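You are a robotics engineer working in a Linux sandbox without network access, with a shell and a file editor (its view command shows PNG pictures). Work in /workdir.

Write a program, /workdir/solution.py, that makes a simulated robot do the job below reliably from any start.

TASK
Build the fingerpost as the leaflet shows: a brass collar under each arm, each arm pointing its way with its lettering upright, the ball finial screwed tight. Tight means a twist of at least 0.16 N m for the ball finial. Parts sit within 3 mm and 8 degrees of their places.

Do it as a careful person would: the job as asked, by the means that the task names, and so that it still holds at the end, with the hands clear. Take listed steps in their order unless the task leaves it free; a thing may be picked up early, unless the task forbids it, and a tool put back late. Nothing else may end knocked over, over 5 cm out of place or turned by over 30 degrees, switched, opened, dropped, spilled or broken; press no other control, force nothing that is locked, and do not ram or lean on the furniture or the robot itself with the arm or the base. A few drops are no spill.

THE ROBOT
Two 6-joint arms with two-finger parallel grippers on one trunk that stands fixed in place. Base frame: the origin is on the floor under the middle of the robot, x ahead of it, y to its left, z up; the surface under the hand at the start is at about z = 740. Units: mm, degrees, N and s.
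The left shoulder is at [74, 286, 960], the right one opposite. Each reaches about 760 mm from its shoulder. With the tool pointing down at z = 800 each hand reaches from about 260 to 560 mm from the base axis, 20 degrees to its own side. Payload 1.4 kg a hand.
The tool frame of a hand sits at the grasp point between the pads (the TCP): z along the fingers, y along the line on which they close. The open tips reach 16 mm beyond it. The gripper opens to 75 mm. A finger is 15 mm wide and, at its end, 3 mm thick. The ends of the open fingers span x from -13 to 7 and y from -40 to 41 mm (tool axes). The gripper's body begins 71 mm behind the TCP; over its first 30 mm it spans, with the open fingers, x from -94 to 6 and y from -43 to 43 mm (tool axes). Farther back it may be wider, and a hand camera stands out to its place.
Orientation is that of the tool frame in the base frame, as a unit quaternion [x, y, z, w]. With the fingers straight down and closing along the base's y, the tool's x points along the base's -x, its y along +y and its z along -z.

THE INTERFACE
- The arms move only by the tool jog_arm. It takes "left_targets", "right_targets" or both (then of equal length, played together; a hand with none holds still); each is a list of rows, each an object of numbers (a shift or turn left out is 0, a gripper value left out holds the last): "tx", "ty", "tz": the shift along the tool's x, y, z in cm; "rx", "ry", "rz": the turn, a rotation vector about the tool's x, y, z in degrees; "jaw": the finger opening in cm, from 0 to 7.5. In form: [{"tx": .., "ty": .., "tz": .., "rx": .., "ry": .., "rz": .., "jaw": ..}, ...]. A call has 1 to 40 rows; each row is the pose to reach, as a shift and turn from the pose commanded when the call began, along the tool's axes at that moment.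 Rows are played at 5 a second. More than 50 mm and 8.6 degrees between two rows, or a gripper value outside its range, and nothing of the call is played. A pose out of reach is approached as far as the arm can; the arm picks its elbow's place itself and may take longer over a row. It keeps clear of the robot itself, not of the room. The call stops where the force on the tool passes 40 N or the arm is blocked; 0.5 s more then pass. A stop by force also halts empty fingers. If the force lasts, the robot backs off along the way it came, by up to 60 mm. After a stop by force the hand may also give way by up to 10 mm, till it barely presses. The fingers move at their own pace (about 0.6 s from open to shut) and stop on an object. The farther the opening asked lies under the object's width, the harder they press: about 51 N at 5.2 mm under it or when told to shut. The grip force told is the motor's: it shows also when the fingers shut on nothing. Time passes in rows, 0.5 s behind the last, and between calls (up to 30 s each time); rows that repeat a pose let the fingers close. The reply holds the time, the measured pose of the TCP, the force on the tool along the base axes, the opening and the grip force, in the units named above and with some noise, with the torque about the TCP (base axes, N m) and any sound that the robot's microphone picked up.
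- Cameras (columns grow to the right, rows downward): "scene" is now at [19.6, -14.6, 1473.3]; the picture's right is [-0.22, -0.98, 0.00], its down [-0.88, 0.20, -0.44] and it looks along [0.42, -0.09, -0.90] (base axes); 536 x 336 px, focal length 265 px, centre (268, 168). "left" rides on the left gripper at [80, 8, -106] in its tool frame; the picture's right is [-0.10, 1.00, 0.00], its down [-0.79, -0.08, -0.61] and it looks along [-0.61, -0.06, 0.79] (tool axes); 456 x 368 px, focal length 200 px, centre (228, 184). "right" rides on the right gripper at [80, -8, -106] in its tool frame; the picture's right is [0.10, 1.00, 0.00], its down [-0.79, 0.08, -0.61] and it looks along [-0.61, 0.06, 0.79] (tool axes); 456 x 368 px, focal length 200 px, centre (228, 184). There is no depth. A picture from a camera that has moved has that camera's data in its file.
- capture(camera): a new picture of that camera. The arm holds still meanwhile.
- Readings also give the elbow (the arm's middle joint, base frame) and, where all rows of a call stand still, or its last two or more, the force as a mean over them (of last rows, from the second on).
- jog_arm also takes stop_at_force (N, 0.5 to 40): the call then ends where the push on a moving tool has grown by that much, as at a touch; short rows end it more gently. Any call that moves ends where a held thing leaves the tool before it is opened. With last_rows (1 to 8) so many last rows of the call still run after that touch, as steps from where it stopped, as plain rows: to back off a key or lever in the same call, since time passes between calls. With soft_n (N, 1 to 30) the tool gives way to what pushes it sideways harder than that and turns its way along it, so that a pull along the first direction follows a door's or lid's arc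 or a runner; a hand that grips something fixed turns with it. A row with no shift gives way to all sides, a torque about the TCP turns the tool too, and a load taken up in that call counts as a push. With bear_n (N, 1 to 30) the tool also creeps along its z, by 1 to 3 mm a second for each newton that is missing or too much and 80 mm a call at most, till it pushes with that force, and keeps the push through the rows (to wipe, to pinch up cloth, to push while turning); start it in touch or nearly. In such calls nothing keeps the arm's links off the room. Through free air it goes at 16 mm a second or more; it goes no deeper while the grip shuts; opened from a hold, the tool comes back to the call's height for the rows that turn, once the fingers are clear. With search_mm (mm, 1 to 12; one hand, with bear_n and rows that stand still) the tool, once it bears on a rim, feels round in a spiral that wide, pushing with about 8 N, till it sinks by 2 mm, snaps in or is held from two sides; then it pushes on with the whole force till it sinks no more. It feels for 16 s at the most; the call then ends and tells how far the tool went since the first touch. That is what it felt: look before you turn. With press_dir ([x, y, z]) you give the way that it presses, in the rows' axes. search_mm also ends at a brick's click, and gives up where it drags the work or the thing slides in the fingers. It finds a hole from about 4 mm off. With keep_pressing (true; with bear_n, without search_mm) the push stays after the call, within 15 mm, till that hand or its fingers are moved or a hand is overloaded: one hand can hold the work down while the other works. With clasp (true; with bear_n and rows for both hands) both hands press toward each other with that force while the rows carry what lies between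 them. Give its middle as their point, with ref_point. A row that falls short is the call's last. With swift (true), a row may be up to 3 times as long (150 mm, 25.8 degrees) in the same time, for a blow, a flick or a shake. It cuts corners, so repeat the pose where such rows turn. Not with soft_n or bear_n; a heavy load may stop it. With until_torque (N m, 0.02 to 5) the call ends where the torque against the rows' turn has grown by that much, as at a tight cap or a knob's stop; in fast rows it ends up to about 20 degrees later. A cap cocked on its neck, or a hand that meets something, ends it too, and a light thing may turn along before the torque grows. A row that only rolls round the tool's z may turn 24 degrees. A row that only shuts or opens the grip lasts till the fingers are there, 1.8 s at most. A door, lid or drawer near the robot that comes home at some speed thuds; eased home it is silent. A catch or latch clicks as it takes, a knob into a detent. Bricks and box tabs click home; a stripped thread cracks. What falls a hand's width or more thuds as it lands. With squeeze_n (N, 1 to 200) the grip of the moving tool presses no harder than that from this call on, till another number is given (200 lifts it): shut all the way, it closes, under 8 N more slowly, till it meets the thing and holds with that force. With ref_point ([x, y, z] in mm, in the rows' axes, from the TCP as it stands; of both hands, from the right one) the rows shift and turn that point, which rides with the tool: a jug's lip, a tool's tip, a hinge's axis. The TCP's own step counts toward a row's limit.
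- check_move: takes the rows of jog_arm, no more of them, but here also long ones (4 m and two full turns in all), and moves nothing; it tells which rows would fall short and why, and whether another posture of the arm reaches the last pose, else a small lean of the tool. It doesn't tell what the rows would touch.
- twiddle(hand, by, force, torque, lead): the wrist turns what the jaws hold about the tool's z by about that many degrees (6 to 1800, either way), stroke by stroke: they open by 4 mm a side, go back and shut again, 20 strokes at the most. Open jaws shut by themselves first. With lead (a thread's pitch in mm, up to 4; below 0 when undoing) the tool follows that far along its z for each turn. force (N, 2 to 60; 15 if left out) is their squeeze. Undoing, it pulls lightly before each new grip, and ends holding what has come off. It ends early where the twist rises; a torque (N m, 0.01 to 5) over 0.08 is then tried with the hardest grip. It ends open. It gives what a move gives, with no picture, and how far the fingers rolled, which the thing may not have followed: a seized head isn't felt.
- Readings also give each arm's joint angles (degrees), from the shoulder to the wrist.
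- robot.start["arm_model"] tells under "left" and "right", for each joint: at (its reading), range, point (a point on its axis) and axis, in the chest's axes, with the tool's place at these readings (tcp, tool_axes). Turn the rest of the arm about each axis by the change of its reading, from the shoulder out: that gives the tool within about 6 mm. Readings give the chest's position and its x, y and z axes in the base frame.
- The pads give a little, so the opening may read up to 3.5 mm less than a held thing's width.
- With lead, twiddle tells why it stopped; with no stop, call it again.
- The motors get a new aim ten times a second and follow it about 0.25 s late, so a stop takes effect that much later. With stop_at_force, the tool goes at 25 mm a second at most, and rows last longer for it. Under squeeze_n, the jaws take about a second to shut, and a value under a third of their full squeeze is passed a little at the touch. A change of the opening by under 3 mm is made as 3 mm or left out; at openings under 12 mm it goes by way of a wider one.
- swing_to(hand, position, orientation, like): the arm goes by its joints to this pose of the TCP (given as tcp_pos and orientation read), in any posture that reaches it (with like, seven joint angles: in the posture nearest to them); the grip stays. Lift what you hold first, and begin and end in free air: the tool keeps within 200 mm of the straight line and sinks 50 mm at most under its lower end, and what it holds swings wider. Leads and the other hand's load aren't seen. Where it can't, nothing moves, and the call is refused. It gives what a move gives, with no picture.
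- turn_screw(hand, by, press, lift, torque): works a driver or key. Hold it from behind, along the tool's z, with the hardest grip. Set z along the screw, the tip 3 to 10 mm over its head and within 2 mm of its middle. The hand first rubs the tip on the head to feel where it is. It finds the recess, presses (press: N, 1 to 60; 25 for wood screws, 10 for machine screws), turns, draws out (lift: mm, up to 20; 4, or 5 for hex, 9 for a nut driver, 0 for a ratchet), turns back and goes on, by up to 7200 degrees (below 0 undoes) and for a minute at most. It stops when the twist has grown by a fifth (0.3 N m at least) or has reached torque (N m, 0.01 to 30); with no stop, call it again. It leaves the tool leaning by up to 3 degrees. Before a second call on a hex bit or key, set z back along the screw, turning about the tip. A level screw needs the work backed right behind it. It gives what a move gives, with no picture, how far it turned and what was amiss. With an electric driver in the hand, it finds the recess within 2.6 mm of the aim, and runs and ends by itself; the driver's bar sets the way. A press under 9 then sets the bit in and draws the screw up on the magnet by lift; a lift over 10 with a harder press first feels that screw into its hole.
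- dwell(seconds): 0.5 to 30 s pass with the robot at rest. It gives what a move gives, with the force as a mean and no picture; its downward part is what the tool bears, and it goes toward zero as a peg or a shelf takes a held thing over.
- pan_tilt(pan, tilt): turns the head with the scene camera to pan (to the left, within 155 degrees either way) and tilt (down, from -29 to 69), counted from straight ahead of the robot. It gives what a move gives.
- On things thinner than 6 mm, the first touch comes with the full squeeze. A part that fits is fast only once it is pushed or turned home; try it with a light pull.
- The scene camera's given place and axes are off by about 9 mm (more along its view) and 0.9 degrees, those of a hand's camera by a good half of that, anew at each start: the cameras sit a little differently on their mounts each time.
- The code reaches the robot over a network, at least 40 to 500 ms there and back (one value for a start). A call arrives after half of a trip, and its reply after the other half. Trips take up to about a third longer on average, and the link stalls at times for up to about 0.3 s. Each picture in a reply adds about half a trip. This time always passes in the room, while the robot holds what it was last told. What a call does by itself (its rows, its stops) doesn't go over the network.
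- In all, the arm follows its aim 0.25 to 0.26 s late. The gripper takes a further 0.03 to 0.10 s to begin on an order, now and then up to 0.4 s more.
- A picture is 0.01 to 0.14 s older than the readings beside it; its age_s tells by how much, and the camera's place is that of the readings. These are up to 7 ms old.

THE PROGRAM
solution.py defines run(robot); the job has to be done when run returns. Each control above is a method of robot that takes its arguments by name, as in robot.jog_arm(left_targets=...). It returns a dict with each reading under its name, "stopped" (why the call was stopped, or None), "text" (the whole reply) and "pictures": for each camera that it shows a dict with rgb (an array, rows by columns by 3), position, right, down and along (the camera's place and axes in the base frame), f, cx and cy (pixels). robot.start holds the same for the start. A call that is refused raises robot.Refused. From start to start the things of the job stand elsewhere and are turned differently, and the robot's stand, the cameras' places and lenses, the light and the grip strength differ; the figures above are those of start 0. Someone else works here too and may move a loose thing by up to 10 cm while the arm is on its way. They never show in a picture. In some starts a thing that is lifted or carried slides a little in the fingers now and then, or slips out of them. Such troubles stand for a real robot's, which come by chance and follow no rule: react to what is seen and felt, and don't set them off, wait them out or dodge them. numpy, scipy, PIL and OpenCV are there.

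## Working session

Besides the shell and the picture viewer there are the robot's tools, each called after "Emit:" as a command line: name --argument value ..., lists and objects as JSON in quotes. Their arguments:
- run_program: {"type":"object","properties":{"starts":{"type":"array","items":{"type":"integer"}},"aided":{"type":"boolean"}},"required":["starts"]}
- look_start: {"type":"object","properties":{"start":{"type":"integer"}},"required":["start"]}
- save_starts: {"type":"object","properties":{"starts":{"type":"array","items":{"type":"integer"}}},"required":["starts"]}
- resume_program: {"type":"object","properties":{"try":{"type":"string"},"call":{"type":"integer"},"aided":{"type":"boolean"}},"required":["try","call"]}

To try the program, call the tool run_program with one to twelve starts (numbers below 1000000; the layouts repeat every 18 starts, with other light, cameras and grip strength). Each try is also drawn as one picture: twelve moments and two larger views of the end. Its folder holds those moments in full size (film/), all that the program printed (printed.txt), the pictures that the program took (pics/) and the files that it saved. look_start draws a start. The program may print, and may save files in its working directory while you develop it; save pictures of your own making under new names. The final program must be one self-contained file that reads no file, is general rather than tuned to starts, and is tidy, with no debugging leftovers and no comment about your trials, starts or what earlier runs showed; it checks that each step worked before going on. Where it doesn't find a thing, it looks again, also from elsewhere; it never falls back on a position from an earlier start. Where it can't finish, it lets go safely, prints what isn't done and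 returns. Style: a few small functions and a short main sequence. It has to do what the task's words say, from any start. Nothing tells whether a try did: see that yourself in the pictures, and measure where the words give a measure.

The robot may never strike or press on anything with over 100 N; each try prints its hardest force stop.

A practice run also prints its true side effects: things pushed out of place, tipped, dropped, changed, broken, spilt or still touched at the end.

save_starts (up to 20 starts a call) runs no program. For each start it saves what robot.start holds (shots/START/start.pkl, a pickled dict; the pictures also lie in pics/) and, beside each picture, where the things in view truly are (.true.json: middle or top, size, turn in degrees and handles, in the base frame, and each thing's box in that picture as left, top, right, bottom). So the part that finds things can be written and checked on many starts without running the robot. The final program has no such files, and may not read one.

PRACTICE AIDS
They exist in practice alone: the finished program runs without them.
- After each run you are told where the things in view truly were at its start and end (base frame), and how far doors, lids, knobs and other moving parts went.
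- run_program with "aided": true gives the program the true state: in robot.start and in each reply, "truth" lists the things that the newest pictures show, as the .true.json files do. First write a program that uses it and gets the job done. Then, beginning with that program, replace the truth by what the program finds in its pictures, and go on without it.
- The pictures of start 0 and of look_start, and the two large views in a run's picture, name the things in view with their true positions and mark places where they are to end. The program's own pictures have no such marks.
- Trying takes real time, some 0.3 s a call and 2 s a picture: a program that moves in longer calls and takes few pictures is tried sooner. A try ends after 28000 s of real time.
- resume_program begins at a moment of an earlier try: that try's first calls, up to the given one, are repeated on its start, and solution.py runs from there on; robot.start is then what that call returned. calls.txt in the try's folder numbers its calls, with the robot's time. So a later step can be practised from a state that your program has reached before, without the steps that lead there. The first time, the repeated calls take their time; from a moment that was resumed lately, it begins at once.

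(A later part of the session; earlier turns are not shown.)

```bash
cd /workdir; cat src/p3_bench.py
```

```text
from p2_hand import *
# ---------------------------------------------------------------- what is where

LOOSE = [*ARMS, 'post', 'finial'] + ['collar'] * len(ARMS)
HEADINGS = np.arange(-180, 180, 15)


def refit(view, thing, others, slack):
    """Corrects a resting part that may be off by about `slack`; gives the share of its edges that agree."""
    spreads = np.array([slack, slack, 0, 0, 0, slack / 5])
    guesses = nudged(thing.pose, RANDOM.normal(0, 1, (int(40 * slack), 6)) * spreads)
    start = likeliest(view, thing.kind, guesses, spreads / 3)[1]
    pivot = frame(at(start) if thing.kind == 'finial' else Thing(thing.kind, start).middle)
    turns = range(0, 360, 30) if thing.kind == 'finial' else (0, -4, 4) if thing.kind in ARMS else [0]
    rivals = [Thing(thing.kind, pose) for pose in (thing.pose, *products(pivot, turn(Z, turns), inv(pivot), start))]
    shares = [fit([view], rival, [3, 3, 1.5, 1, 1, 5], others) for rival in rivals]
    if max(shares) > 0.6:
        thing.pose = rivals[np.argmax(shares)].pose
    return max(shares)


class Bench:
    """The two hands and all that is known of the things on the table."""

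    def __init__(self, robot):
        self.robot = robot
        self.hands = self.right, self.left = Hand(robot, 'right'), Hand(robot, 'left')
        self.fixed, self.loose, self.built, self.shunned = [], [], [], []
        self.due, self.misses = [], []  # the part that may be on the post by now; finds not borne out from near
        self.head_error, self.retrying = np.zeros(3), False

    def things(self, hand=None, but=None):
        """What stands in a hand's way, the other arm included."""
        things = [thing for thing in self.fixed + self.loose + self.built if thing is not but]
        if hand:
            other = self.other(hand)
            links = other.links(other.joints)
            things += [Thing(kind, links[i]) for i, kind in ((1, 'limb'), (2, 'limb'), (3, 'wrist'), (5, 'hand'))]
            things += ([other.load] if other.held else []) + ([] if hand.held else self.due)
        return things + self.shunned + [Thing('stand', np.eye(4))]

    def other(self, hand):
        return self.left if hand is self.right else self.right

    @property
    def room(self):
        """The corners of a rectangle that is surely table: it spans the trays."""
        middles = np.array([thing.middle[:2] for thing in self.fixed if thing.kind == 'tray'])
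        return middles.min(0) - (160, 115), middles.max(0) + (160, 115)

    def tray_under(self, point):
        return next((tray for tray in self.fixed if tray.kind == 'tray'
                     and np.all(abs(apply(inv(tray.pose), point[None])[0, :2]) < (160, 115))), None)

    def level(self, point):
        """The height of the table or of the tray's floor under a point."""
        return TABLE + 4 * bool(self.tray_under(point))

    def park(self, *hands):
        for hand in hands or self.hands:
            home = hand.shoulder @ turn(Z, 45 * hand.side) @ frame((310, 0, 25)) @ leaning(0, 12)[0]
            if norm(at(hand.pose) - at(home)) > 40:
                hand.travel(home, self.things(hand))

    def overview(self):
        self.park()
        self.robot.pan_tilt(pan=0, tilt=52)
        picture = self.robot.capture(camera='scene')['pictures']['scene']
        view = View(picture, frame(self.head_error) @ camera_pose(picture), self.robot.start['pictures']['scene'])
        for leaflet in self.fixed[:1]:
            view.cover(SHAPES['leaflet'], leaflet.pose, 2)
        return view

    def spot(self, view, kind):
        """The likeliest place of a thing in the head's picture; its pixels are then used up."""
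        level = TABLE + {'post': 12, 'leaflet': 0, 'tray': 0, 'foot': 0}.get(kind, 3)
        near = self.room[0][0] - 30 if self.fixed else 180
        _, pose = max(search(view, kind, (near, 900), (-620, 620), level), key=lambda result: result[0])
        dbg('spot', kind, round(_, 2), at(pose))  # dev
        view.cover(SHAPES[kind], pose, 1)
        return Thing(kind, pose)

    def survey(self):
        """Finds with the head's camera all that has not been built in yet; what was missed twice is ruled out."""
        view, kinds = self.overview(), ['foot', *LOOSE]
        if not self.fixed:
            self.fixed = [self.spot(view, kind) for kind in ('leaflet', 'tray', 'tray')]
            self.shunned = [Thing('cloth', frame((*self.room[0] + (320, -170), TABLE)))]  # beside the right tray
            view.free[3:-3, 3:-3] = 1
        false = [one for one in self.misses if sum(norm(one.middle - two.middle) < 25 for two in self.misses) > 1]
        for thing in self.fixed[:1] + self.shunned[:1] + self.built + false:
            view.cover(SHAPES[thing.kind], thing.pose, 2)
        for thing in self.built:
            kinds.remove(thing.kind)
        self.loose = [self.spot(view, kind) for kind in kinds]

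    def vantages(self, hand, point, turns, offsets, things):
        """The free poses with these turns that have the point at one of the offsets, and their costs.

        After a trouble or a miss the costs favour a side at random, so that the next look is from elsewhere.
        """
        poses = products(frame(point), turns, frame(-np.array(offsets)))
        poses = poses[np.isfinite(hand.strain(poses))]
        if len(poses):
            poses = poses[hand.gaps(hand.joints_for(poses), things) > 28]
        if not len(poses):
            raise Trouble('no place to look from')
        whim = np.sin(np.radians(yaw_of(point - at(poses @ hand.mount)) + RANDOM.uniform(0, 360))) / 2
        return poses, hand.strain(poses) + whim * bool(self.retrying or self.misses)

    def look_at(self, hand, point, distance=100, lean=10, face=0 * Z):
        """A picture of the point, with the tool leaning by about that much, from the side of the face's normal."""
        self.park(self.other(hand))
        offsets = grid((30, 60, 90), [0], distance + np.array([0, 50, 110, 180]))
        poses, strain = self.vantages(hand, point, leaning(HEADINGS, range(-10, 66, 5)), offsets, self.things(hand))
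        eyes = at(poses @ hand.mount)
        costs = (strain + abs(poses[:, 2, 0] + np.sin(np.radians(lean))) + 2 * hidden(eyes, point, self.built)
                 + norm(apply(inv(poses), point[None])[:, 0] - offsets[0], axis=1) / 150
                 - 4 * np.minimum((eyes - point) @ face / norm(eyes - point, axis=1), 0.7))
        hand.travel(poses[costs.argmin()], self.things(hand))
        return hand.look()

    def rivals(self, view, thing):
        """The ways in which the part may lie in the picture, near its last place or else farther off."""
        middle, level = thing.middle, self.level(thing.middle)
        level += 8 * (thing.kind == 'post' and level > TABLE)
        for reach in (30, 130):
            found = search(view, thing.kind, middle[0] + (-reach, reach), middle[1] + (-reach, reach), level)
            found = [(score, Thing(thing.kind, pose)) for score, pose in found if score > 0.25]
            found = [(score + refit(view, part, self.built, 3), part) for score, part in found]
            for merit, part in found: dbg('locate', thing.kind, reach, round(merit, 2), part.pose[2, :3].round(1), error=part)  # dev
            if any(merit > 1.05 for merit, _ in found):
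                return sorted(found, key=lambda rival: -rival[0])
            for other in self.things(but=thing):
                if other.kind in LOOSE:
                    view.cover(SHAPES[other.kind], other.pose, 4)
        return []

    def confirm(self, hand, first, rivals):
        """Chooses among rivals by a look from another side; if none holds, the part may lie askew on something."""
        merits, parts = zip(*rivals)
        kind, middle = parts[0].kind, parts[0].middle
        ray, across = at(first.pose) - middle, np.cross(Z, parts[0].pose[:3, 2 * (kind == 'post')])
        view = self.look_at(hand, middle, 150 if kind == 'post' else 90, 20, -across * np.sign(across @ ray))
        seen = [Thing(kind, part.pose) for part in parts]
        shares = [measure([view], part, [3, 3, 1, 1, 1, 2], self.built, part.middle) for part in seen]
        best = np.argmax(np.add(merits, shares))
        dbg('  confirm', np.round(shares, 2).tolist(), seen[best].middle - parts[best].middle, error=seen[best], view=view)  # dev
        if shares[best] > 0.62 and norm(seen[best].middle - parts[best].middle) < 10:
            return parts[best]
        askew = [Thing(kind, frame(lift * ray / ray[2]) @ part.pose) for part in parts for lift in (0, 8, 16)]
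        shares = [measure([first, view], part, [4, 4, 5, 8, 8, 4], self.built, part.middle) for part in askew]
        dbg('  askew', np.round(shares, 2).tolist(), error=askew[np.argmax(shares)])  # dev
        return askew[np.argmax(shares)] if max(shares) > 0.5 else None

    def locate(self, thing):
        """Measures a loose part and its neighbours with the nearer hand's camera; False if it is not there."""
        hand = self.hands[int(thing.middle[1] > 0)]
        view = self.look_at(hand, thing.middle, 170 if thing.kind == 'post' else 100)
        whole = view.free.copy()
        rivals = self.rivals(view, thing)
        found = rivals and (rivals[0][1] if thing.kind == 'foot' else self.confirm(hand, view, rivals))
        if not found:
            return False
        thing.pose, view.free = found.pose, whole
        for other in self.fixed + self.loose:
            if other is not thing and clearance(frame([thing.middle]), np.array([(0, 0, 0, 50)]), [other])[0] < 40:
                if other.kind == 'tray':
                    measure([view], other, [5, 5, 0.3, 0.1, 0.1, 1], [thing, *self.built], thing.middle)
                else:
                    refit(view, other, [thing, *self.built], 8)
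                dbg('  beside', other.kind, error=other)  # dev
        if thing.kind == 'post':
            self.find_stud(hand, thing)
        elif thing.kind in ARMS:
            self.read(hand, thing)
        return True

    def read(self, hand, arm):
        """Looks at an arm's lettering, if need be on both faces, to tell which way up the arm is."""
        nearer = arm.pose[:3, 1] * np.sign(arm.pose[:3, 1] @ (at(hand.shoulder) - arm.middle))
        for face in (nearer, -nearer):
            view, seen = self.look_at(hand, arm.middle, 80, 30, face), Thing(arm.kind, arm.pose)
            share = measure([view], seen, [3.5, 3.5, 2, 1, 1, 2], self.built, arm.middle)
            upright = uprightness(view, seen)
            dbg('  read', arm.kind, round(share, 2), '%.2f' % upright, error=seen, view=view)  # dev
            if share > 0.4 and abs(upright) > 0.15:
                arm.pose = arm.pose @ turn(X, 0 if upright > 0 else 180)
                return
        raise Trouble(f'the lettering of the {arm.kind} arm cannot be read')

    def find_stud(self, hand, post):
        """Looks at each end of the lying post to tell where it is and whether it has the stud."""
        flip = frame(-220 * Z, 180 * Y)
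        ways = [Thing('post', post.pose @ flip), Thing('post', post.pose)]
        studs = [post_end(self.look_at(hand, at(way.pose @ flip), 70, 0), way) for way in ways]
        if max(studs) < max(2 * min(studs), 0.1):
            dbg('  stud', studs)  # dev
            raise Trouble('the stud of the post is not seen')
        plain, studded = (ways[index].pose for index in np.argsort(studs))
        post.pose = nudged(plain, step_to(plain, studded @ flip) / 2)
        dbg('  stud', np.round(studs, 2).tolist(), step_to(plain, studded @ flip), error=post)  # dev
        tray = self.tray_under(post.middle)
        if tray and not any(thing.kind == 'rests' for thing in self.fixed):
            self.fixed.append(Thing('rests', frame(post.middle - 18 * Z, yaw_of(post.pose[:3, 2]) * Z)))
            self.shunned.append(Thing('peg', tray.pose))

    def find(self, kind):
        """A loose part of this kind, measured. If it is not where it was, the head searches, and then the hands."""
        self.misses = []
        for attempt in range(9):
            parts = [thing for thing in self.loose if thing.kind == kind]
            thing = min(parts, key=lambda part: norm(part.middle[:2] - (380, 0)))
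            if attempt > 4:
                place = np.clip(RANDOM.normal((400, 0), (90, 220)), self.room[0] + 40, self.room[1] - 60)
                thing.pose = frame((*(place - thing.middle[:2]), 0)) @ thing.pose
            if self.locate(thing):
                self.misses = []
                return thing
            if attempt < 4:
                self.misses.append(thing)
                self.survey()
        self.misses = []
        raise Trouble(f'no {kind} part in sight')

    def expect(self, kind, height, way=0):
        """The next part, in its place at this height over the foot and turned by `way` from it."""
        self.due = [Thing(kind, raised(self.built[0].pose, height) @ turn(Z, way))]
        return self.due[0]

    def count_in(self):
        """Notes that the expected part is built in; a search for it while it was missing may have left a false find."""
        self.built, self.due, kind = self.built + self.due, [], self.due[0].kind
        if sum(thing.kind == kind for thing in self.loose + self.built) > LOOSE.count(kind):
            self.survey()

    def follow_foot(self):
        """Looks from near whether the foot is where it was or where the head sees it; what is built goes along."""
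        foot, spotted = self.built[0], self.spot(self.overview(), 'foot')
        motions = [np.eye(4)]
        if 15 < norm(at(spotted.pose) - at(foot.pose)) < 150:
            motions.append(min(spotted.pose @ twins('foot') @ inv(foot.pose), key=lambda move: norm(rotation_of(move))))
        versions = [[Thing(thing.kind, motion @ thing.pose) for thing in self.built] for motion in motions]
        self.loose += versions[-1]  # in the way until the next survey
        view = self.look_at(self.right, (foot.middle + versions[-1][0].middle) / 2, 100, 30)
        shares = [refit(view, version[0], version[1:] + self.due, 10) for version in versions]
        seen = versions[np.argmax(shares)][0]
        dbg('follow foot', np.round(shares, 2).tolist(), step_to(foot.pose, seen.pose), error=seen, view=view)  # dev
        if max(shares) > 0.6:
            motion = nudged(foot.pose, step_to(foot.pose, seen.pose) * (1, 1, 0, 0, 0, 1)) @ inv(foot.pose)
            for thing in self.built + self.due:
                thing.pose = motion @ thing.pose
```

```bash
cd /workdir; cat src/p0_geometry.py
```

```text
"""Builds the fingerpost of the leaflet: post, five collars and arms in turn, ball finial.

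The head camera finds the parts; the hand cameras measure them by fitting solid models to their
edges. Poses are 4x4 matrices in millimetres, angles are in degrees.
"""
from collections import namedtuple
from contextlib import suppress
from functools import cached_property

import cv2
import numpy as np
from numpy.linalg import inv, norm
from scipy.ndimage import gaussian_filter, white_tophat
from scipy.spatial import ConvexHull
from scipy.spatial.transform import Rotation

TABLE = 740.0
# The leaflet's arms from the bottom up, with their ways from the foot's brass plate.
ARMS = {'blue': 90, 'yellow': -90, 'green': 0, 'red': 90, 'white': -90}
WORDS = {'blue': ('BEACH', 82), 'yellow': ('PARKING', 92), 'green': ('GARDEN', 94), 'red': ('CAFE', 63),
         'white': ('CABINS', 86)}  # each with its length
BOSS, POST_TOP, STUD, TIER = 44, 234, 10, 38
X, Y, Z = np.eye(3)


class Trouble(Exception):
    """A step did not work."""


class FallsShort(Trouble):
    """An arm did not get to the end of its way."""


TROUBLES = Trouble, ValueError, IndexError  # the latter two where a fit or a choice has nothing to go on


# ---------------------------------------------------------------- poses

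def frame(position=(0, 0, 0), rotation=(0, 0, 0)):
    """Poses from positions and rotation vectors; both may be arrays."""
    position, rotation = np.broadcast_arrays(np.asarray(position, float), np.radians(rotation))
    pose = np.zeros(position.shape[:-1] + (4, 4))
    matrices = Rotation.from_rotvec(rotation.reshape(-1, 3).copy()).as_matrix()
    pose[..., :3, :3] = matrices.reshape(position.shape + (3,))
    pose[..., :3, 3], pose[..., 3, 3] = position, 1
    return pose


def turn(axis, angle):
    return frame(rotation=np.multiply.outer(angle, axis))


def at(pose):
    return pose[..., :3, 3]


def rotation_of(pose):
    vectors = Rotation.from_matrix(pose[..., :3, :3].reshape(-1, 3, 3)).as_rotvec(degrees=True)
    return vectors.reshape(pose.shape[:-2] + (3,))


def yaw_of(vector):
    return np.degrees(np.arctan2(vector[..., 1], vector[..., 0]))


def apply(pose, points):
    return points @ np.swapaxes(pose[..., :3, :3], -1, -2) + pose[..., None, :3, 3]


def nudged(pose, step, pivot=None):
    """The pose shifted by step[:3] and turned by step[3:], about the pivot or else its own origin."""
    step, pivot = np.asarray(step, float), at(pose) if pivot is None else pivot
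    return frame(pivot + step[..., :3], step[..., 3:]) @ frame(-pivot) @ pose


def step_to(start, end):
    return np.concatenate([at(end) - at(start), rotation_of(end @ inv(start))], -1)


def raised(pose, height):
    return frame(np.multiply.outer(height, Z)) @ pose


def drawn_back(tool, distance):
    """The tool moved upward in the plane of its fingers."""
    way = Z - tool[..., :3, 1] * tool[..., 2, 1, None]
    return frame(distance * way / (norm(way, axis=-1, keepdims=True) + 1e-6)) @ tool


def products(*factors):
    """Every product of one pose from each factor."""
    poses = np.eye(4)[None]
    for factor in factors:
        poses = (poses[:, None] @ np.reshape(factor, (-1, 4, 4))).reshape(-1, 4, 4)
    return poses


def grid(*axes):
    return np.stack(np.meshgrid(*axes, indexing='ij'), -1).reshape(-1, len(axes)).astype(float)


def leaning(headings, leans):
    """The tool pointing down, leaning toward each heading by each angle."""
    return products(turn(Z, headings), turn(Y, 180 - np.array(leans)))


# ---------------------------------------------------------------- shapes

class Solid:
    """A convex piece: corners, face planes, and edges with the normals of their two faces."""

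    def __init__(self, paint, points):
        hull = ConvexHull(points)
        self.paint, self.corners = paint, hull.points[hull.vertices]
        self.planes = np.unique(hull.equations.round(5), axis=0)
        normals = hull.equations[:, :3]
        self.edges = np.array([[*hull.points[np.delete(face, k)], normals[i], normals[j]]
                               for i, face in enumerate(hull.simplices)
                               for k, j in enumerate(hull.neighbors[i])
                               if i < j and normals[i] @ normals[j] < 0.9999])


def box(paint, xs, ys, zs):
    return Solid(paint, grid(xs, ys, zs))


def square(paint, side, zs):
    return box(paint, (-side / 2, side / 2), (-side / 2, side / 2), zs)


def lathe(paint, profile):
    points = np.array([(1.005 * radius, 0, z) for radius, z in profile])
    return Solid(paint, apply(turn(Z, np.arange(0, 360, 15)), points).reshape(-1, 3))


def sign_arm(colour):
    blade = np.vstack([grid((12, 116), (-6, 6), (-13, 13)), grid([130], (-6, 6), [0])])
    return [Solid(colour, blade), square('dark', 24, (-13, 13)),
            square(None, 12.6, (13, 13.1)), square(None, 12.6, (-13.1, -13))]


def fingers(opening):
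    """The two fingers in the tool frame, each as its tip and its root."""
    sections = [grid(xs, (opening / 2, opening / 2 + thick), [z]) for xs, thick, z in
                (((-3, 6.5), 3, 15.5), ((-25, 9), 5.5, -15), ((-60, 14), 20, -66))]
    return [Solid('dark', np.vstack(sections[i:i + 2]) * (1, side, 1))
            for i in (0, 1) for side in (1, -1)]


# Origins: under the foot (x to its brass plate), on top of the post's square part, and in the
# middle of a collar, of an arm's hub (x along the blade) and of the finial's ball.
BODY = box('dark', (-94, 14), (-45, 45), (-104, -62))
SHAPES = {
    'foot': [square('dark', 120, (0, 13.3)), box('brass', (33.7, 53.6), (-28, 28), (13.3, 16)),
             square('dark', 38, (13.3, BOSS)), square(None, 13, (BOSS, BOSS + 0.1))],
    'post': [Solid('white', np.vstack([grid((-6, 6), (-6, 6), (-220, -2)), grid((-4, 4), (-4, 4), [0])])),
             lathe(None, [(2.8, 0), (2.8, STUD)])],
    'collar': [lathe('brass', [(12.8, -5.8), (12.8, 5.8)]), lathe(None, [(9, 5.8), (9, 5.9)]),
               lathe(None, [(9, -5.9), (9, -5.8)])],
    'finial': [lathe('brass', [(16 * np.sin(a), 16 * np.cos(a)) for a in np.linspace(0, np.pi, 13)]),
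               lathe('brass', [(12, -26), (12, -23), (7, -14)]), lathe(None, [(3.5, -26.1), (3.5, -26)])],
    'tray': [box('wood', (-160, 160), (-115, 115), (0, 4))]
    + [box('wood', (156 * s, 160 * s), (-115, 115), (4, 13)) for s in (1, -1)]
    + [box('wood', (-160, 160), (111 * s, 115 * s), (4, 13)) for s in (1, -1)],
    'rests': [box('wood', (x - 5, x + 5), (-20, 20), (4, 12)) for x in (-75, 75)],
    'peg': [box('wood', (88, 94), (-69, -63), (4, 12))],
    'cloth': [lathe(None, [(90, 0), (85, 60), (45, 115)])],
    'leaflet': [Solid('white', np.vstack([grid((0, 193), (-210, 210), [0]), grid([135], (-210, 210), [265])]))],
    'hand': fingers(75) + [BODY, box('dark', (-90, 102), (-30, 30), (-130, -98)),
                           box('dark', (-90, 0), (-45, 45), (-210, -104))],
    'limb': [Solid('white', np.vstack([grid((-50, 45), (-50, 50), [40]), grid((-110, 50), (-55, 55), [-290])]))],
    'wrist': [box('dark', (-108, 40), (-42, 42), (-110, 38))],
    'stand': [box('dark', (-150, 174), (-420, 420), (600, 935))],
    **{colour: sign_arm(colour) for colour in ARMS}}


def corners_of(kind):
    return np.vstack([solid.corners for solid in SHAPES[kind]])


def twins(kind):
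    """The turns that leave a part's shape as it is."""
    pitch = {'collar': 15, 'finial': 15, 'post': 90, 'foot': 90}.get(kind, 360)
    return turn(Z, np.arange(0, 360, pitch))


class Thing:
    """A part at a pose; its riders are solids in its frame that may hide it, such as fingers."""

    def __init__(self, kind, pose, riders=()):
        self.kind, self.pose, self.riders = kind, pose, riders

    @property
    def middle(self):
        corners = corners_of(self.kind)
        return apply(self.pose, (corners.min(0) + corners.max(0))[None] / 2)[0]


def hand_spheres(opening):
    """Spheres (x, y, z, radius) that fill the hand, in the tool frame."""
    spheres = [(x, side * (opening / 2 + radius), z, radius) for side in (1, -1)
               for z, back, front, radius in ((14, -2, 5, 1.6), (7, -7, 5.5, 2), (0, -12, 6, 2.3), (-15, -22, 6, 3),
                                              (-30, -31, 5, 5.5), (-44, -38, 4, 8), (-58, -46, 4, 10))
               for x in np.linspace(back, front, 2 + int((front - back) / 13))]
    spheres += [(*p, 22) for p in grid((-72, -42, -12), (-22, 0, 22), [-86])]
    spheres += [(-44, 0, -128, 38), (-44, 0, -166, 40), (22, 0, -114, 11), (44, 0, -114, 11),
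                (66, 0, -114, 11), (86, 8, -113, 16), (86, -8, -113, 16)]
    return np.array(spheres)


def part_spheres(kind, pose):
    """Points along a part's edges, as spheres without size."""
    edges = np.vstack([solid.edges for solid in SHAPES[kind]])
    points = np.vstack([np.linspace(a, b, 2 + int(norm(b - a) / 10)) for a, b, _, _ in edges])
    points = points[np.unique(np.floor(points / 8), axis=0, return_index=True)[1]]
    return np.c_[apply(pose, points), np.zeros(len(points))]


def clearance(poses, spheres, things):
    """For each pose, the least gap between the spheres carried by it and the things, up to 40 mm."""
    points = apply(poses, spheres[:, :3]).reshape(-1, 3)
    radii, gaps = np.tile(spheres[:, 3], len(poses)), np.full(len(points), 40.0)
    lowest, highest = (points.min(0) - radii.max() - 40, points.max(0) + radii.max() + 40)
    for thing in things:
        for solid in SHAPES[thing.kind][thing.kind == 'tray':]:  # a tray's floor counts as table
            corners = apply(thing.pose, solid.corners)
            if np.any(corners.min(0) > highest) or np.any(corners.max(0) < lowest):
                continue
            local = apply(inv(thing.pose), points)
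            outside = np.maximum(np.maximum(solid.corners.min(0) - local, local - solid.corners.max(0)), 0)
            bound = np.sqrt(np.einsum('ij,ij->i', outside, outside)) - radii
            near = bound < gaps
            depth = (local[near] @ solid.planes[:, :3].T + solid.planes[:, 3]).max(-1) - radii[near]
            gaps[near] = np.minimum(gaps[near], np.where(depth > 0, np.maximum(depth, bound[near]), depth))
    return gaps.reshape(len(poses), -1).min(1)


def headroom(poses, spheres):
    """For each pose, how far the lowest of its spheres is above the table."""
    return (apply(poses, spheres[:, :3])[..., 2] - spheres[:, 3]).min(-1) - TABLE


# ---------------------------------------------------------------- arm kinematics

UPPER, FORE, WRIST, GRIPPER = 264.0, 252.2, 74.0, np.array([44.2, 0, 166.3])
LINKS = ((Z, 20 * X), (Y, UPPER * Z), (Y, FORE * Z), (Y, WRIST * Z), (X, 0 * Z), (Z, GRIPPER))
LOWEST, HIGHEST = np.array([-100, -35, 14, -74, -88, -118]), np.array([100, 110, 158, 102, 88, 118])


def link_poses(shoulder, joints):
    """The poses at the ends of the six links; the last is the tool's."""
    poses = [shoulder]
    for i, (axis, link) in enumerate(LINKS):
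        poses.append(poses[-1] @ turn(axis, joints[..., i]) @ frame(link))
    return poses[1:]


def joints_for(shoulder, pose):
    """The joint angles for tool poses, elbow up; the elbow's is negative beyond the reach."""
    pose = inv(shoulder) @ pose
    wrist = at(pose @ frame(-GRIPPER))
    swing = yaw_of(wrist)
    rest = Rotation.from_matrix((turn(Z, -swing) @ pose)[..., :3, :3].reshape(-1, 3, 3))
    pitch, lean, roll = rest.as_euler('YXZ').T.reshape((3,) + swing.shape)
    out = norm(wrist[..., :2], axis=-1) - 20 - WRIST * np.sin(pitch)
    up = wrist[..., 2] - WRIST * np.cos(pitch)
    cosine = (out ** 2 + up ** 2 - UPPER ** 2 - FORE ** 2) / (2 * UPPER * FORE)
    bend = np.arccos(np.clip(cosine, -1, 1))
    lift = np.arctan2(out, up) - np.arctan2(FORE * np.sin(bend), UPPER + FORE * np.cos(bend))
    return np.degrees(np.stack([np.radians(swing), lift, np.where(cosine > 1, 1 - cosine, bend),
                                pitch % (2 * np.pi) - lift - bend, lean, roll], -1))
```

```bash
cd /workdir; cat src/p1_vision.py
```

```text
from p0_geometry import *
# ---------------------------------------------------------------- seeing

# Coloured paints as log(red/green), log(green/blue); grey ones as weights of greyness and brightness.
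HUES = {'brass': (0.22, 0.68), 'wood': (0.1, 0.21), 'blue': (-0.4, -0.48), 'yellow': (0.19, 0.9),
        'green': (-0.4, 0.26), 'red': (0.88, 0.08)}
GREYS = {'dark': (0, -1.6), 'white': (4.5, 1.2)}
# The ways that a loose part can lie: its turn, and its origin's height above what it lies on.
LYING = {**dict.fromkeys(('leaflet', 'tray', 'foot'), [((0, 0, 0), 0)]),
         'post': [((0, 90, 0), 6)],
         'collar': [((0, 0, 0), 6), ((90, 0, 0), 13)],
         'finial': [((0, 81, 0), 16), ((0, 0, 0), 26)],
         **dict.fromkeys(ARMS, [((0, 0, 0), 13), ((0, -90, 0), 12), ((90, 2.1, -2.1), 12.5)])}
RANDOM = np.random.default_rng(0)


def ramp(value, zero, one):
    return np.clip((value - zero) / (one - zero), 0, 1)


def lookup(image, pixels):
    """The image's values at pixels, interpolated."""
    flat = np.float32(pixels).reshape(-1, 2)
    padded = np.resize(flat, (len(flat) // 1000 + 1, 1000, 2))
    values = cv2.remap(image, padded, None, cv2.INTER_LINEAR, borderMode=cv2.BORDER_CONSTANT)
    return values.reshape((-1,) + image.shape[2:])[:len(flat)].reshape(pixels.shape[:-1] + image.shape[2:])


def tints(rgb):
    logs = np.log(rgb + 0.05)
    return np.dstack([-np.diff(logs), logs.max(2)])


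class View:
    """A picture with its camera's pose; `free` marks the pixels that may be used."""

    def __init__(self, picture, pose, first_picture):
        self.pose, self.focal = pose, picture['f']
        self.centre = np.array([picture['cx'], picture['cy']]) - 0.5
        self.rgb = cv2.GaussianBlur(np.float32(picture['rgb']) / 255, (0, 0), 0.6)
        self.tints = tints(self.rgb) - np.median(tints(np.float32(first_picture['rgb']) / 255), axis=(0, 1))
        self.free = np.pad(np.ones(np.subtract(self.rgb.shape[:2], 6), np.float32), 3)
        self.shades = {}

    def shade(self, paint):
        """A map that is higher where the picture looks more like the paint."""
        if paint in self.shades:
            return self.shades[paint]
        if paint in GREYS:
            greyness = -np.minimum(norm(self.tints[..., :2], axis=2), 0.22)
            shade = np.dstack([greyness, self.tints[..., 2]]) @ GREYS[paint]
        else:
            hue = (self.tints[..., 0] + 1j * self.tints[..., 1]) / complex(*HUES[paint])
            shade = 1.5 * np.clip(hue.real - 1.5 * abs(hue.imag), 0, 1.2)
        return self.shades.setdefault(paint, np.float32(shade))

    @cached_property
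    def edges(self):
        """For each of eight directions, a map of how clearly an edge runs that way."""
        east, south = (cv2.Sobel(self.rgb, -1, *order, scale=1 / 8) for order in ((1, 0), (0, 1)))
        slopes = [norm(south * np.cos(way) - east * np.sin(way), axis=2) for way in np.arange(8) * np.pi / 8]
        maps = np.float32(ramp(slopes - np.roll(slopes, 4, 0), 0.002, 0.03))
        return gaussian_filter(maps, (0, 1, 1)) - 0.7 * gaussian_filter(maps, (0, 5, 5))

    def project(self, points):
        """The pixels of points in the camera's frame."""
        return self.centre + self.focal * points[..., :2] / np.maximum(points[..., 2:], 1)

    def pixels(self, points):
        return self.project(apply(inv(self.pose), points))

    def cover(self, solids, pose, margin):
        for solid in solids:
            hull = cv2.convexHull(np.int32(self.pixels(apply(pose, solid.corners)).round()))
            cv2.fillConvexPoly(self.free, hull, 0)
            cv2.polylines(self.free, [hull], True, 0, 2 * margin)


class Wires:
    """Sample points on the edges of a part, with their directions, faces' normals and paints."""

    def __init__(self, kind):
        extent = np.sort(np.ptp(corners_of(kind), axis=0))
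        self.width, self.grain = extent[1], max(3.5, extent[1] / 13)
        spacing = max(2, np.sqrt(extent[1] * extent[2]) / 22)
        rows = [(a + (b - a) * share, (b - a) / norm(b - a), one, two, solid.paint)
                for solid in SHAPES[kind] for a, b, one, two in solid.edges if norm(b - a) > 0.5
                for share in np.linspace(0, 1, 2 * int(norm(b - a) / spacing) + 3)[1::2]]
        self.points, self.along, self.one, self.two, self.paints = map(np.array, zip(*rows))
        self.outward = (self.one + self.two) / norm(self.one + self.two, axis=1, keepdims=True)
        self.sharp = (self.one * self.two).sum(1) < 0.85

    def facing(self, eyes):
        """How many of each sample's two faces the eyes see: 1 on the outline."""
        return sum(np.int8(eyes @ normals.T > (self.points * normals).sum(1)) for normals in (self.one, self.two))


WIRES = {kind: Wires(kind) for kind in SHAPES}


def hidden(points, eye, things):
    """Which points the things hide from the eye."""
    covered = np.zeros(len(points), bool)
    for thing in things:
        local = apply(inv(thing.pose), np.vstack([eye, points]))
        for solid in (*SHAPES[thing.kind], *thing.riders):
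            heights = local @ solid.planes[:, :3].T + solid.planes[:, 3] + 0.15
            slopes = heights[0] - heights[1:]
            crossings = -heights[1:] / np.where(abs(slopes) < 1e-9, 1e-9, slopes)
            covered |= np.where(slopes < 0, crossings, 0).max(1) < np.where(slopes >= 0, crossings, 1).min(1)
    return covered


def visible_edges(view, thing, others):
    """The indices of the part's edge points in sight, with their pixels and the edges' directions in the picture."""
    wires, seen = WIRES[thing.kind], inv(view.pose) @ thing.pose
    eye = at(inv(seen))
    faces = wires.facing(eye)
    chosen = np.flatnonzero((faces == 1) | (faces == 2) & wires.sharp)
    chosen = chosen[lookup(view.free, view.project(apply(seen, wires.points[chosen]))) > 0.99]
    chosen = chosen[~hidden(apply(thing.pose, wires.points[chosen]), at(view.pose), [thing, *others])]
    points = wires.points[chosen]
    along = np.where(wires.sharp[chosen, None], wires.along[chosen],
                     np.cross(wires.outward[chosen], (points - eye) / norm(eye)))
    pixels = view.project(apply(seen, points))
    along = view.project(apply(seen, points + 0.1 * along)) - pixels
    return chosen, pixels, along / (norm(along, axis=1, keepdims=True) + 1e-12)


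def edge_matches(view, thing, others, reach):
    """The part's visible edge points, with the nearest edges in the picture: pixel, normal, weight."""
    chosen, pixels, along = visible_edges(view, thing, others)
    points, normals = WIRES[thing.kind].points[chosen], along[:, ::-1] * (1, -1)
    offsets = np.arange(-reach - 1, reach + 1.1, 0.5)
    across = pixels[:, None] + normals[:, None] * offsets[:, None]
    profiles = sum(lookup(view.rgb, across + k * along[:, None]) for k in (-1, 0, 1)) / 3
    slopes = norm(profiles[:, 2:] - profiles[:, :-2], axis=2)
    before, here, after = slopes[:, :-2], slopes[:, 1:-1], slopes[:, 2:]
    merit = np.sqrt(here) * np.exp(-(offsets[2:-2] / reach) ** 2) * (here > np.maximum(before, after))
    best = np.arange(len(points)), merit.argmax(1)
    bend = np.minimum(before[best] - 2 * here[best] + after[best], -1e-6)
    shifts = offsets[2:-2][best[1]] + np.clip((before[best] - after[best]) / bend / 4, -0.5, 0.5)
    return points, pixels + normals * shifts[:, None], normals, ramp(here[best], 0.012, 0.07) * (merit[best] > 0)


def edge_misfits(views, matches, pose):
    return np.concatenate([((view.pixels(apply(pose, points)) - pixels) * normals).sum(1)
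                           for view, (points, pixels, normals, _) in zip(views, matches)])


def solve(misfits, worth, values, spreads, scales):
    """Gauss-Newton steps with a normal prior on the values; misfits beyond the scale count less and less."""
    prior = 1 / np.array(spreads, float) ** 2
    for scale in scales:
        now = misfits(values)
        slopes = np.array([misfits(values + unit / 100) - now for unit in np.eye(len(values))]) * 100
        weighted = slopes * worth / (1 + (now / scale) ** 2)
        values = values - np.linalg.solve(weighted @ slopes.T + np.diag(prior), weighted @ now + prior * values)
    return values


def fit(views, thing, spreads, others=(), reaches=(5, 3, 2, 2), pivot=None, step=np.zeros(6)):
    """Fits a part to the pictures' edges within the spreads of its shift and turn; gives the share that agree."""
    start = thing.pose
    thing.pose = nudged(start, step, pivot)
    for reach in reaches:
        matches = [edge_matches(view, thing, others, reach) for view in views]
        worth = np.concatenate([match[3] * 100 / (len(match[3]) + 40) for match in matches])
        step = solve(lambda step: edge_misfits(views, matches, nudged(start, step, pivot)),
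                     worth, step, spreads, reach / np.array([2, 3, 4]))
        thing.pose = nudged(start, step, pivot)
    strong = np.concatenate([match[3] > 0.1 for match in matches])
    return np.sum(strong & (abs(edge_misfits(views, matches, thing.pose)) < 1)) / (len(strong) + 5)


def likeness(view, kind, poses, depth=3, detail=150):
    """For each pose, how well the part's outline parts its paints from their surroundings (up to 1)."""
    wires, seen, scores = WIRES[kind], inv(view.pose) @ poses, []
    outline = wires.facing(at(inv(seen))) == 1
    stride = 1 + int(outline[0].sum() / detail)
    for paint in set(wires.paints) - {None}:
        which, samples = (index[::stride] for index in np.nonzero(outline & (wires.paints == paint)))
        turns = seen[which, :3, :3]
        points = np.einsum('nij,nj->ni', turns, wires.points[samples]) + at(seen)[which]
        outward = np.einsum('nij,nj->ni', turns, depth * wires.outward[samples])
        inside, outside = view.project(points - outward), view.project(points + outward)
        free = lookup(view.free, inside) * lookup(view.free, outside)
        merit = np.tanh(1.5 * (lookup(view.shade(paint), inside) - lookup(view.shade(paint), outside))) * free
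        ways = np.radians(yaw_of(outside - inside))
        total, east, north, count = (np.bincount(which, values, len(poses)) for values in
                                     (merit, merit * np.cos(ways), merit * np.sin(ways), 0.35 + 0.65 * free))
        scores.append((total - 0.6 * np.hypot(east, north)) / np.maximum(count, 1))
    return 0.7 * np.mean(scores, 0) + 0.3 * np.min(scores, 0)


def likeliest(view, kind, poses, spreads, pivot=None):
    """The best of the poses, improved by ever smaller random steps, and its likeness."""
    grain = WIRES[kind].grain
    for scale in (1, 0.6, 0.35, 0.2, 0):
        scores = np.concatenate([likeness(view, kind, some, grain * (0.6 + 0.4 * scale), 200 - 160 * scale)
                                 for some in np.array_split(poses, 1 + len(poses) // 2000)])
        best = poses[np.argsort(-scores)[:12]]
        poses = nudged(best[:, None], RANDOM.normal(0, 1, (12, 40, 6)) * spreads * scale, pivot).reshape(-1, 4, 4)
    return scores.max(), best[0]


def support(view, thing, others, poses, pivot):
    """For poses close to the part's own, how clearly the picture shows its edges and the paint within them.

    Edges near the pivot count most, and so do the few that run across the many.
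    """
    wires, seen = WIRES[thing.kind], inv(view.pose) @ poses
    chosen, _, along = visible_edges(view, thing, others)
    points, outward = wires.points[chosen], 1.5 * wires.outward[chosen]
    nearness = 1 / (1 + (norm(apply(thing.pose, points) - pivot, axis=1) / 50) ** 2)
    weights = 20 * nearness / ((along @ along.T) ** 8 @ nearness + 8)
    pixels = np.clip(view.project(apply(seen, points)) + 0.5, 0, np.subtract(view.free.shape[::-1], 1))
    columns, rows = np.int32(np.moveaxis(pixels, 2, 0))
    merit, stains = view.edges[np.int32(np.round(yaw_of(along) / 22.5)) % 8, rows, columns], 0
    outline = wires.facing(at(inv(thing.pose) @ view.pose))[chosen] == 1
    for paint in set(wires.paints[chosen[outline]]) - {None}:
        part = outline & (wires.paints[chosen] == paint)
        if paint == 'white':  # it may be lighter or darker than what is behind it, but it has no colour
            inside = lookup(view.tints, view.project(apply(seen, points[part] - 3 * outward[part])))
            stains = ramp(norm(inside[..., :2], axis=2), 0.25, 0.5) @ nearness[part] / nearness[part].sum()
        else:
            inside, outside = (lookup(view.shade(paint), view.project(apply(seen, points[part] + side * outward[part])))
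                               for side in (-1, 1))
            merit[:, part] += 0.6 * np.tanh(1.5 * (inside - outside))
    return (merit * view.free[rows, columns]) @ weights / (weights.sum() + 1) - 0.6 * stains


def measure(views, thing, spreads, others=(), pivot=None):
    """Like `fit`, from several likely starts: for a part that may be off by more than its edges are apart."""
    pivot = at(thing.pose) if pivot is None else pivot
    steps = RANDOM.normal(0, 1, (2000, 6)) * spreads * np.repeat([1.8, 0.5], 3)
    scores = sum(support(view, thing, others, nudged(thing.pose, steps, pivot), pivot) for view in views)
    pixels = np.hstack([view.pixels(pivot + steps[:, :3]) for view in views])
    step, results = np.zeros(6), []
    for _ in range(8):
        rival = Thing(thing.kind, thing.pose, thing.riders)
        share = fit(views, rival, spreads, others, (3, 2, 2, 1.5), pivot, step)
        clarity = np.mean([support(view, rival, others, rival.pose[None], pivot) for view in views])
        moved = step_to(frame(pivot), rival.pose @ inv(thing.pose) @ frame(pivot))
        results.append((share + clarity - 0.003 * np.sum((moved / spreads) ** 2), share, rival.pose))
        step = steps[scores.argmax()]
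        scores[norm(pixels - pixels[scores.argmax()], axis=1) < 3] = -np.inf
    _, share, thing.pose = max(results, key=lambda result: result[0])
    return share


def search(view, kind, xs, ys, level):
    """For each way to lie at that level with its middle within these ranges: the part's likeness and best pose."""
    wires, found = WIRES[kind], []
    xs, ys = np.arange(*xs, wires.grain), np.arange(*ys, wires.grain)
    pitch = min(30, 100 * wires.grain / np.ptp(corners_of(kind), axis=0).max() * 2)
    for rotation, height in LYING[kind]:
        lying = frame((0, 0, level + height), rotation)
        middle = Thing(kind, lying).middle
        pixels = view.pixels(grid(xs, ys, middle[2:])).reshape(len(xs), len(ys), 2)
        free, tint = lookup(view.free, pixels), lookup(view.shade(wires.paints[0]), pixels)
        if wires.paints[0] == 'brass':  # these parts are small: wide patches of their colour are something else
            tint = white_tophat(tint, int(1.4 * wires.width / wires.grain))
        inner, outer = (cv2.GaussianBlur(tint * free, (0, 0), size) / (cv2.GaussianBlur(free, (0, 0), size) + 1e-3)
                        for size in np.array([0.25, 1]) * wires.width / wires.grain)
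        widest = {'leaflet': 40, 'tray': 30, 'collar': 0 if height < 10 else 90}.get(kind, 180)
        yaws = turn(Z, np.arange(-widest, widest + 1, pitch))
        places = grid(xs, ys, [0])[np.argsort(np.ravel((outer - inner) * free))[:2500 if kind == 'leaflet' else 300]]
        poses = products(frame(places), yaws, frame(-middle * (1, 1, 0)), lying)
        found.append(likeliest(view, kind, poses, np.array([wires.grain, wires.grain, 0, 0, 0, pitch]) / 2))
    return found


def post_end(view, post):
    """Measures the post at the end that its pose takes for the plain one; gives how much a stud shows there."""
    end = at(post.pose @ frame(-220 * Z))
    measure([view], post, [3, 3, 0.5, 0.5, 0.5, 1], pivot=end)
    slid = post.pose @ frame(np.outer(np.arange(-20, 20, 0.5), Z))
    post.pose = slid[support(view, post, (), slid, end).argmax()]
    across = np.cross(post.pose[:3, 2], end - at(view.pose))
    sideways = np.outer(range(-4, 5, 2), across / norm(across))
    beyond = apply(post.pose, np.outer(range(-228, -222), Z)) + sideways[:, None]
    return abs(np.diff(lookup(np.log(view.rgb + 0.05), view.pixels(beyond)), 2, axis=0)).mean()


def uprightness(view, arm):
    """How much better the arm's word matches the face in sight upright than upside down."""
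    word, length = WORDS[arm.kind]
    letters = cv2.putText(np.zeros((120, 700), np.uint8), word, (10, 90), cv2.FONT_HERSHEY_TRIPLEX, 3, 255, 4)
    x, y, width, height = cv2.boundingRect(letters)
    letters = cv2.resize(np.float32(letters[y:y + height, x:x + width]), (length, 16), interpolation=cv2.INTER_AREA)
    side = np.sign(at(inv(arm.pose) @ view.pose)[1])
    points = grid(range(11, -12, -1), [6 * side], 67 - side * np.arange(-length / 2 - 4, length / 2 + 5))[:, ::-1]
    face = np.log(lookup(view.rgb, view.pixels(apply(arm.pose, points))).mean(1).reshape(23, -1) + 0.02)
    ink = (face - gaussian_filter(face, 4)) * (-1 if arm.kind in ('yellow', 'white') else 1)
    letters = gaussian_filter(letters, 0.8, mode='constant')
    upright, over = (cv2.matchTemplate(image, letters, cv2.TM_CCOEFF_NORMED).max() for image in (ink, np.flip(ink)))
    return upright - over
```

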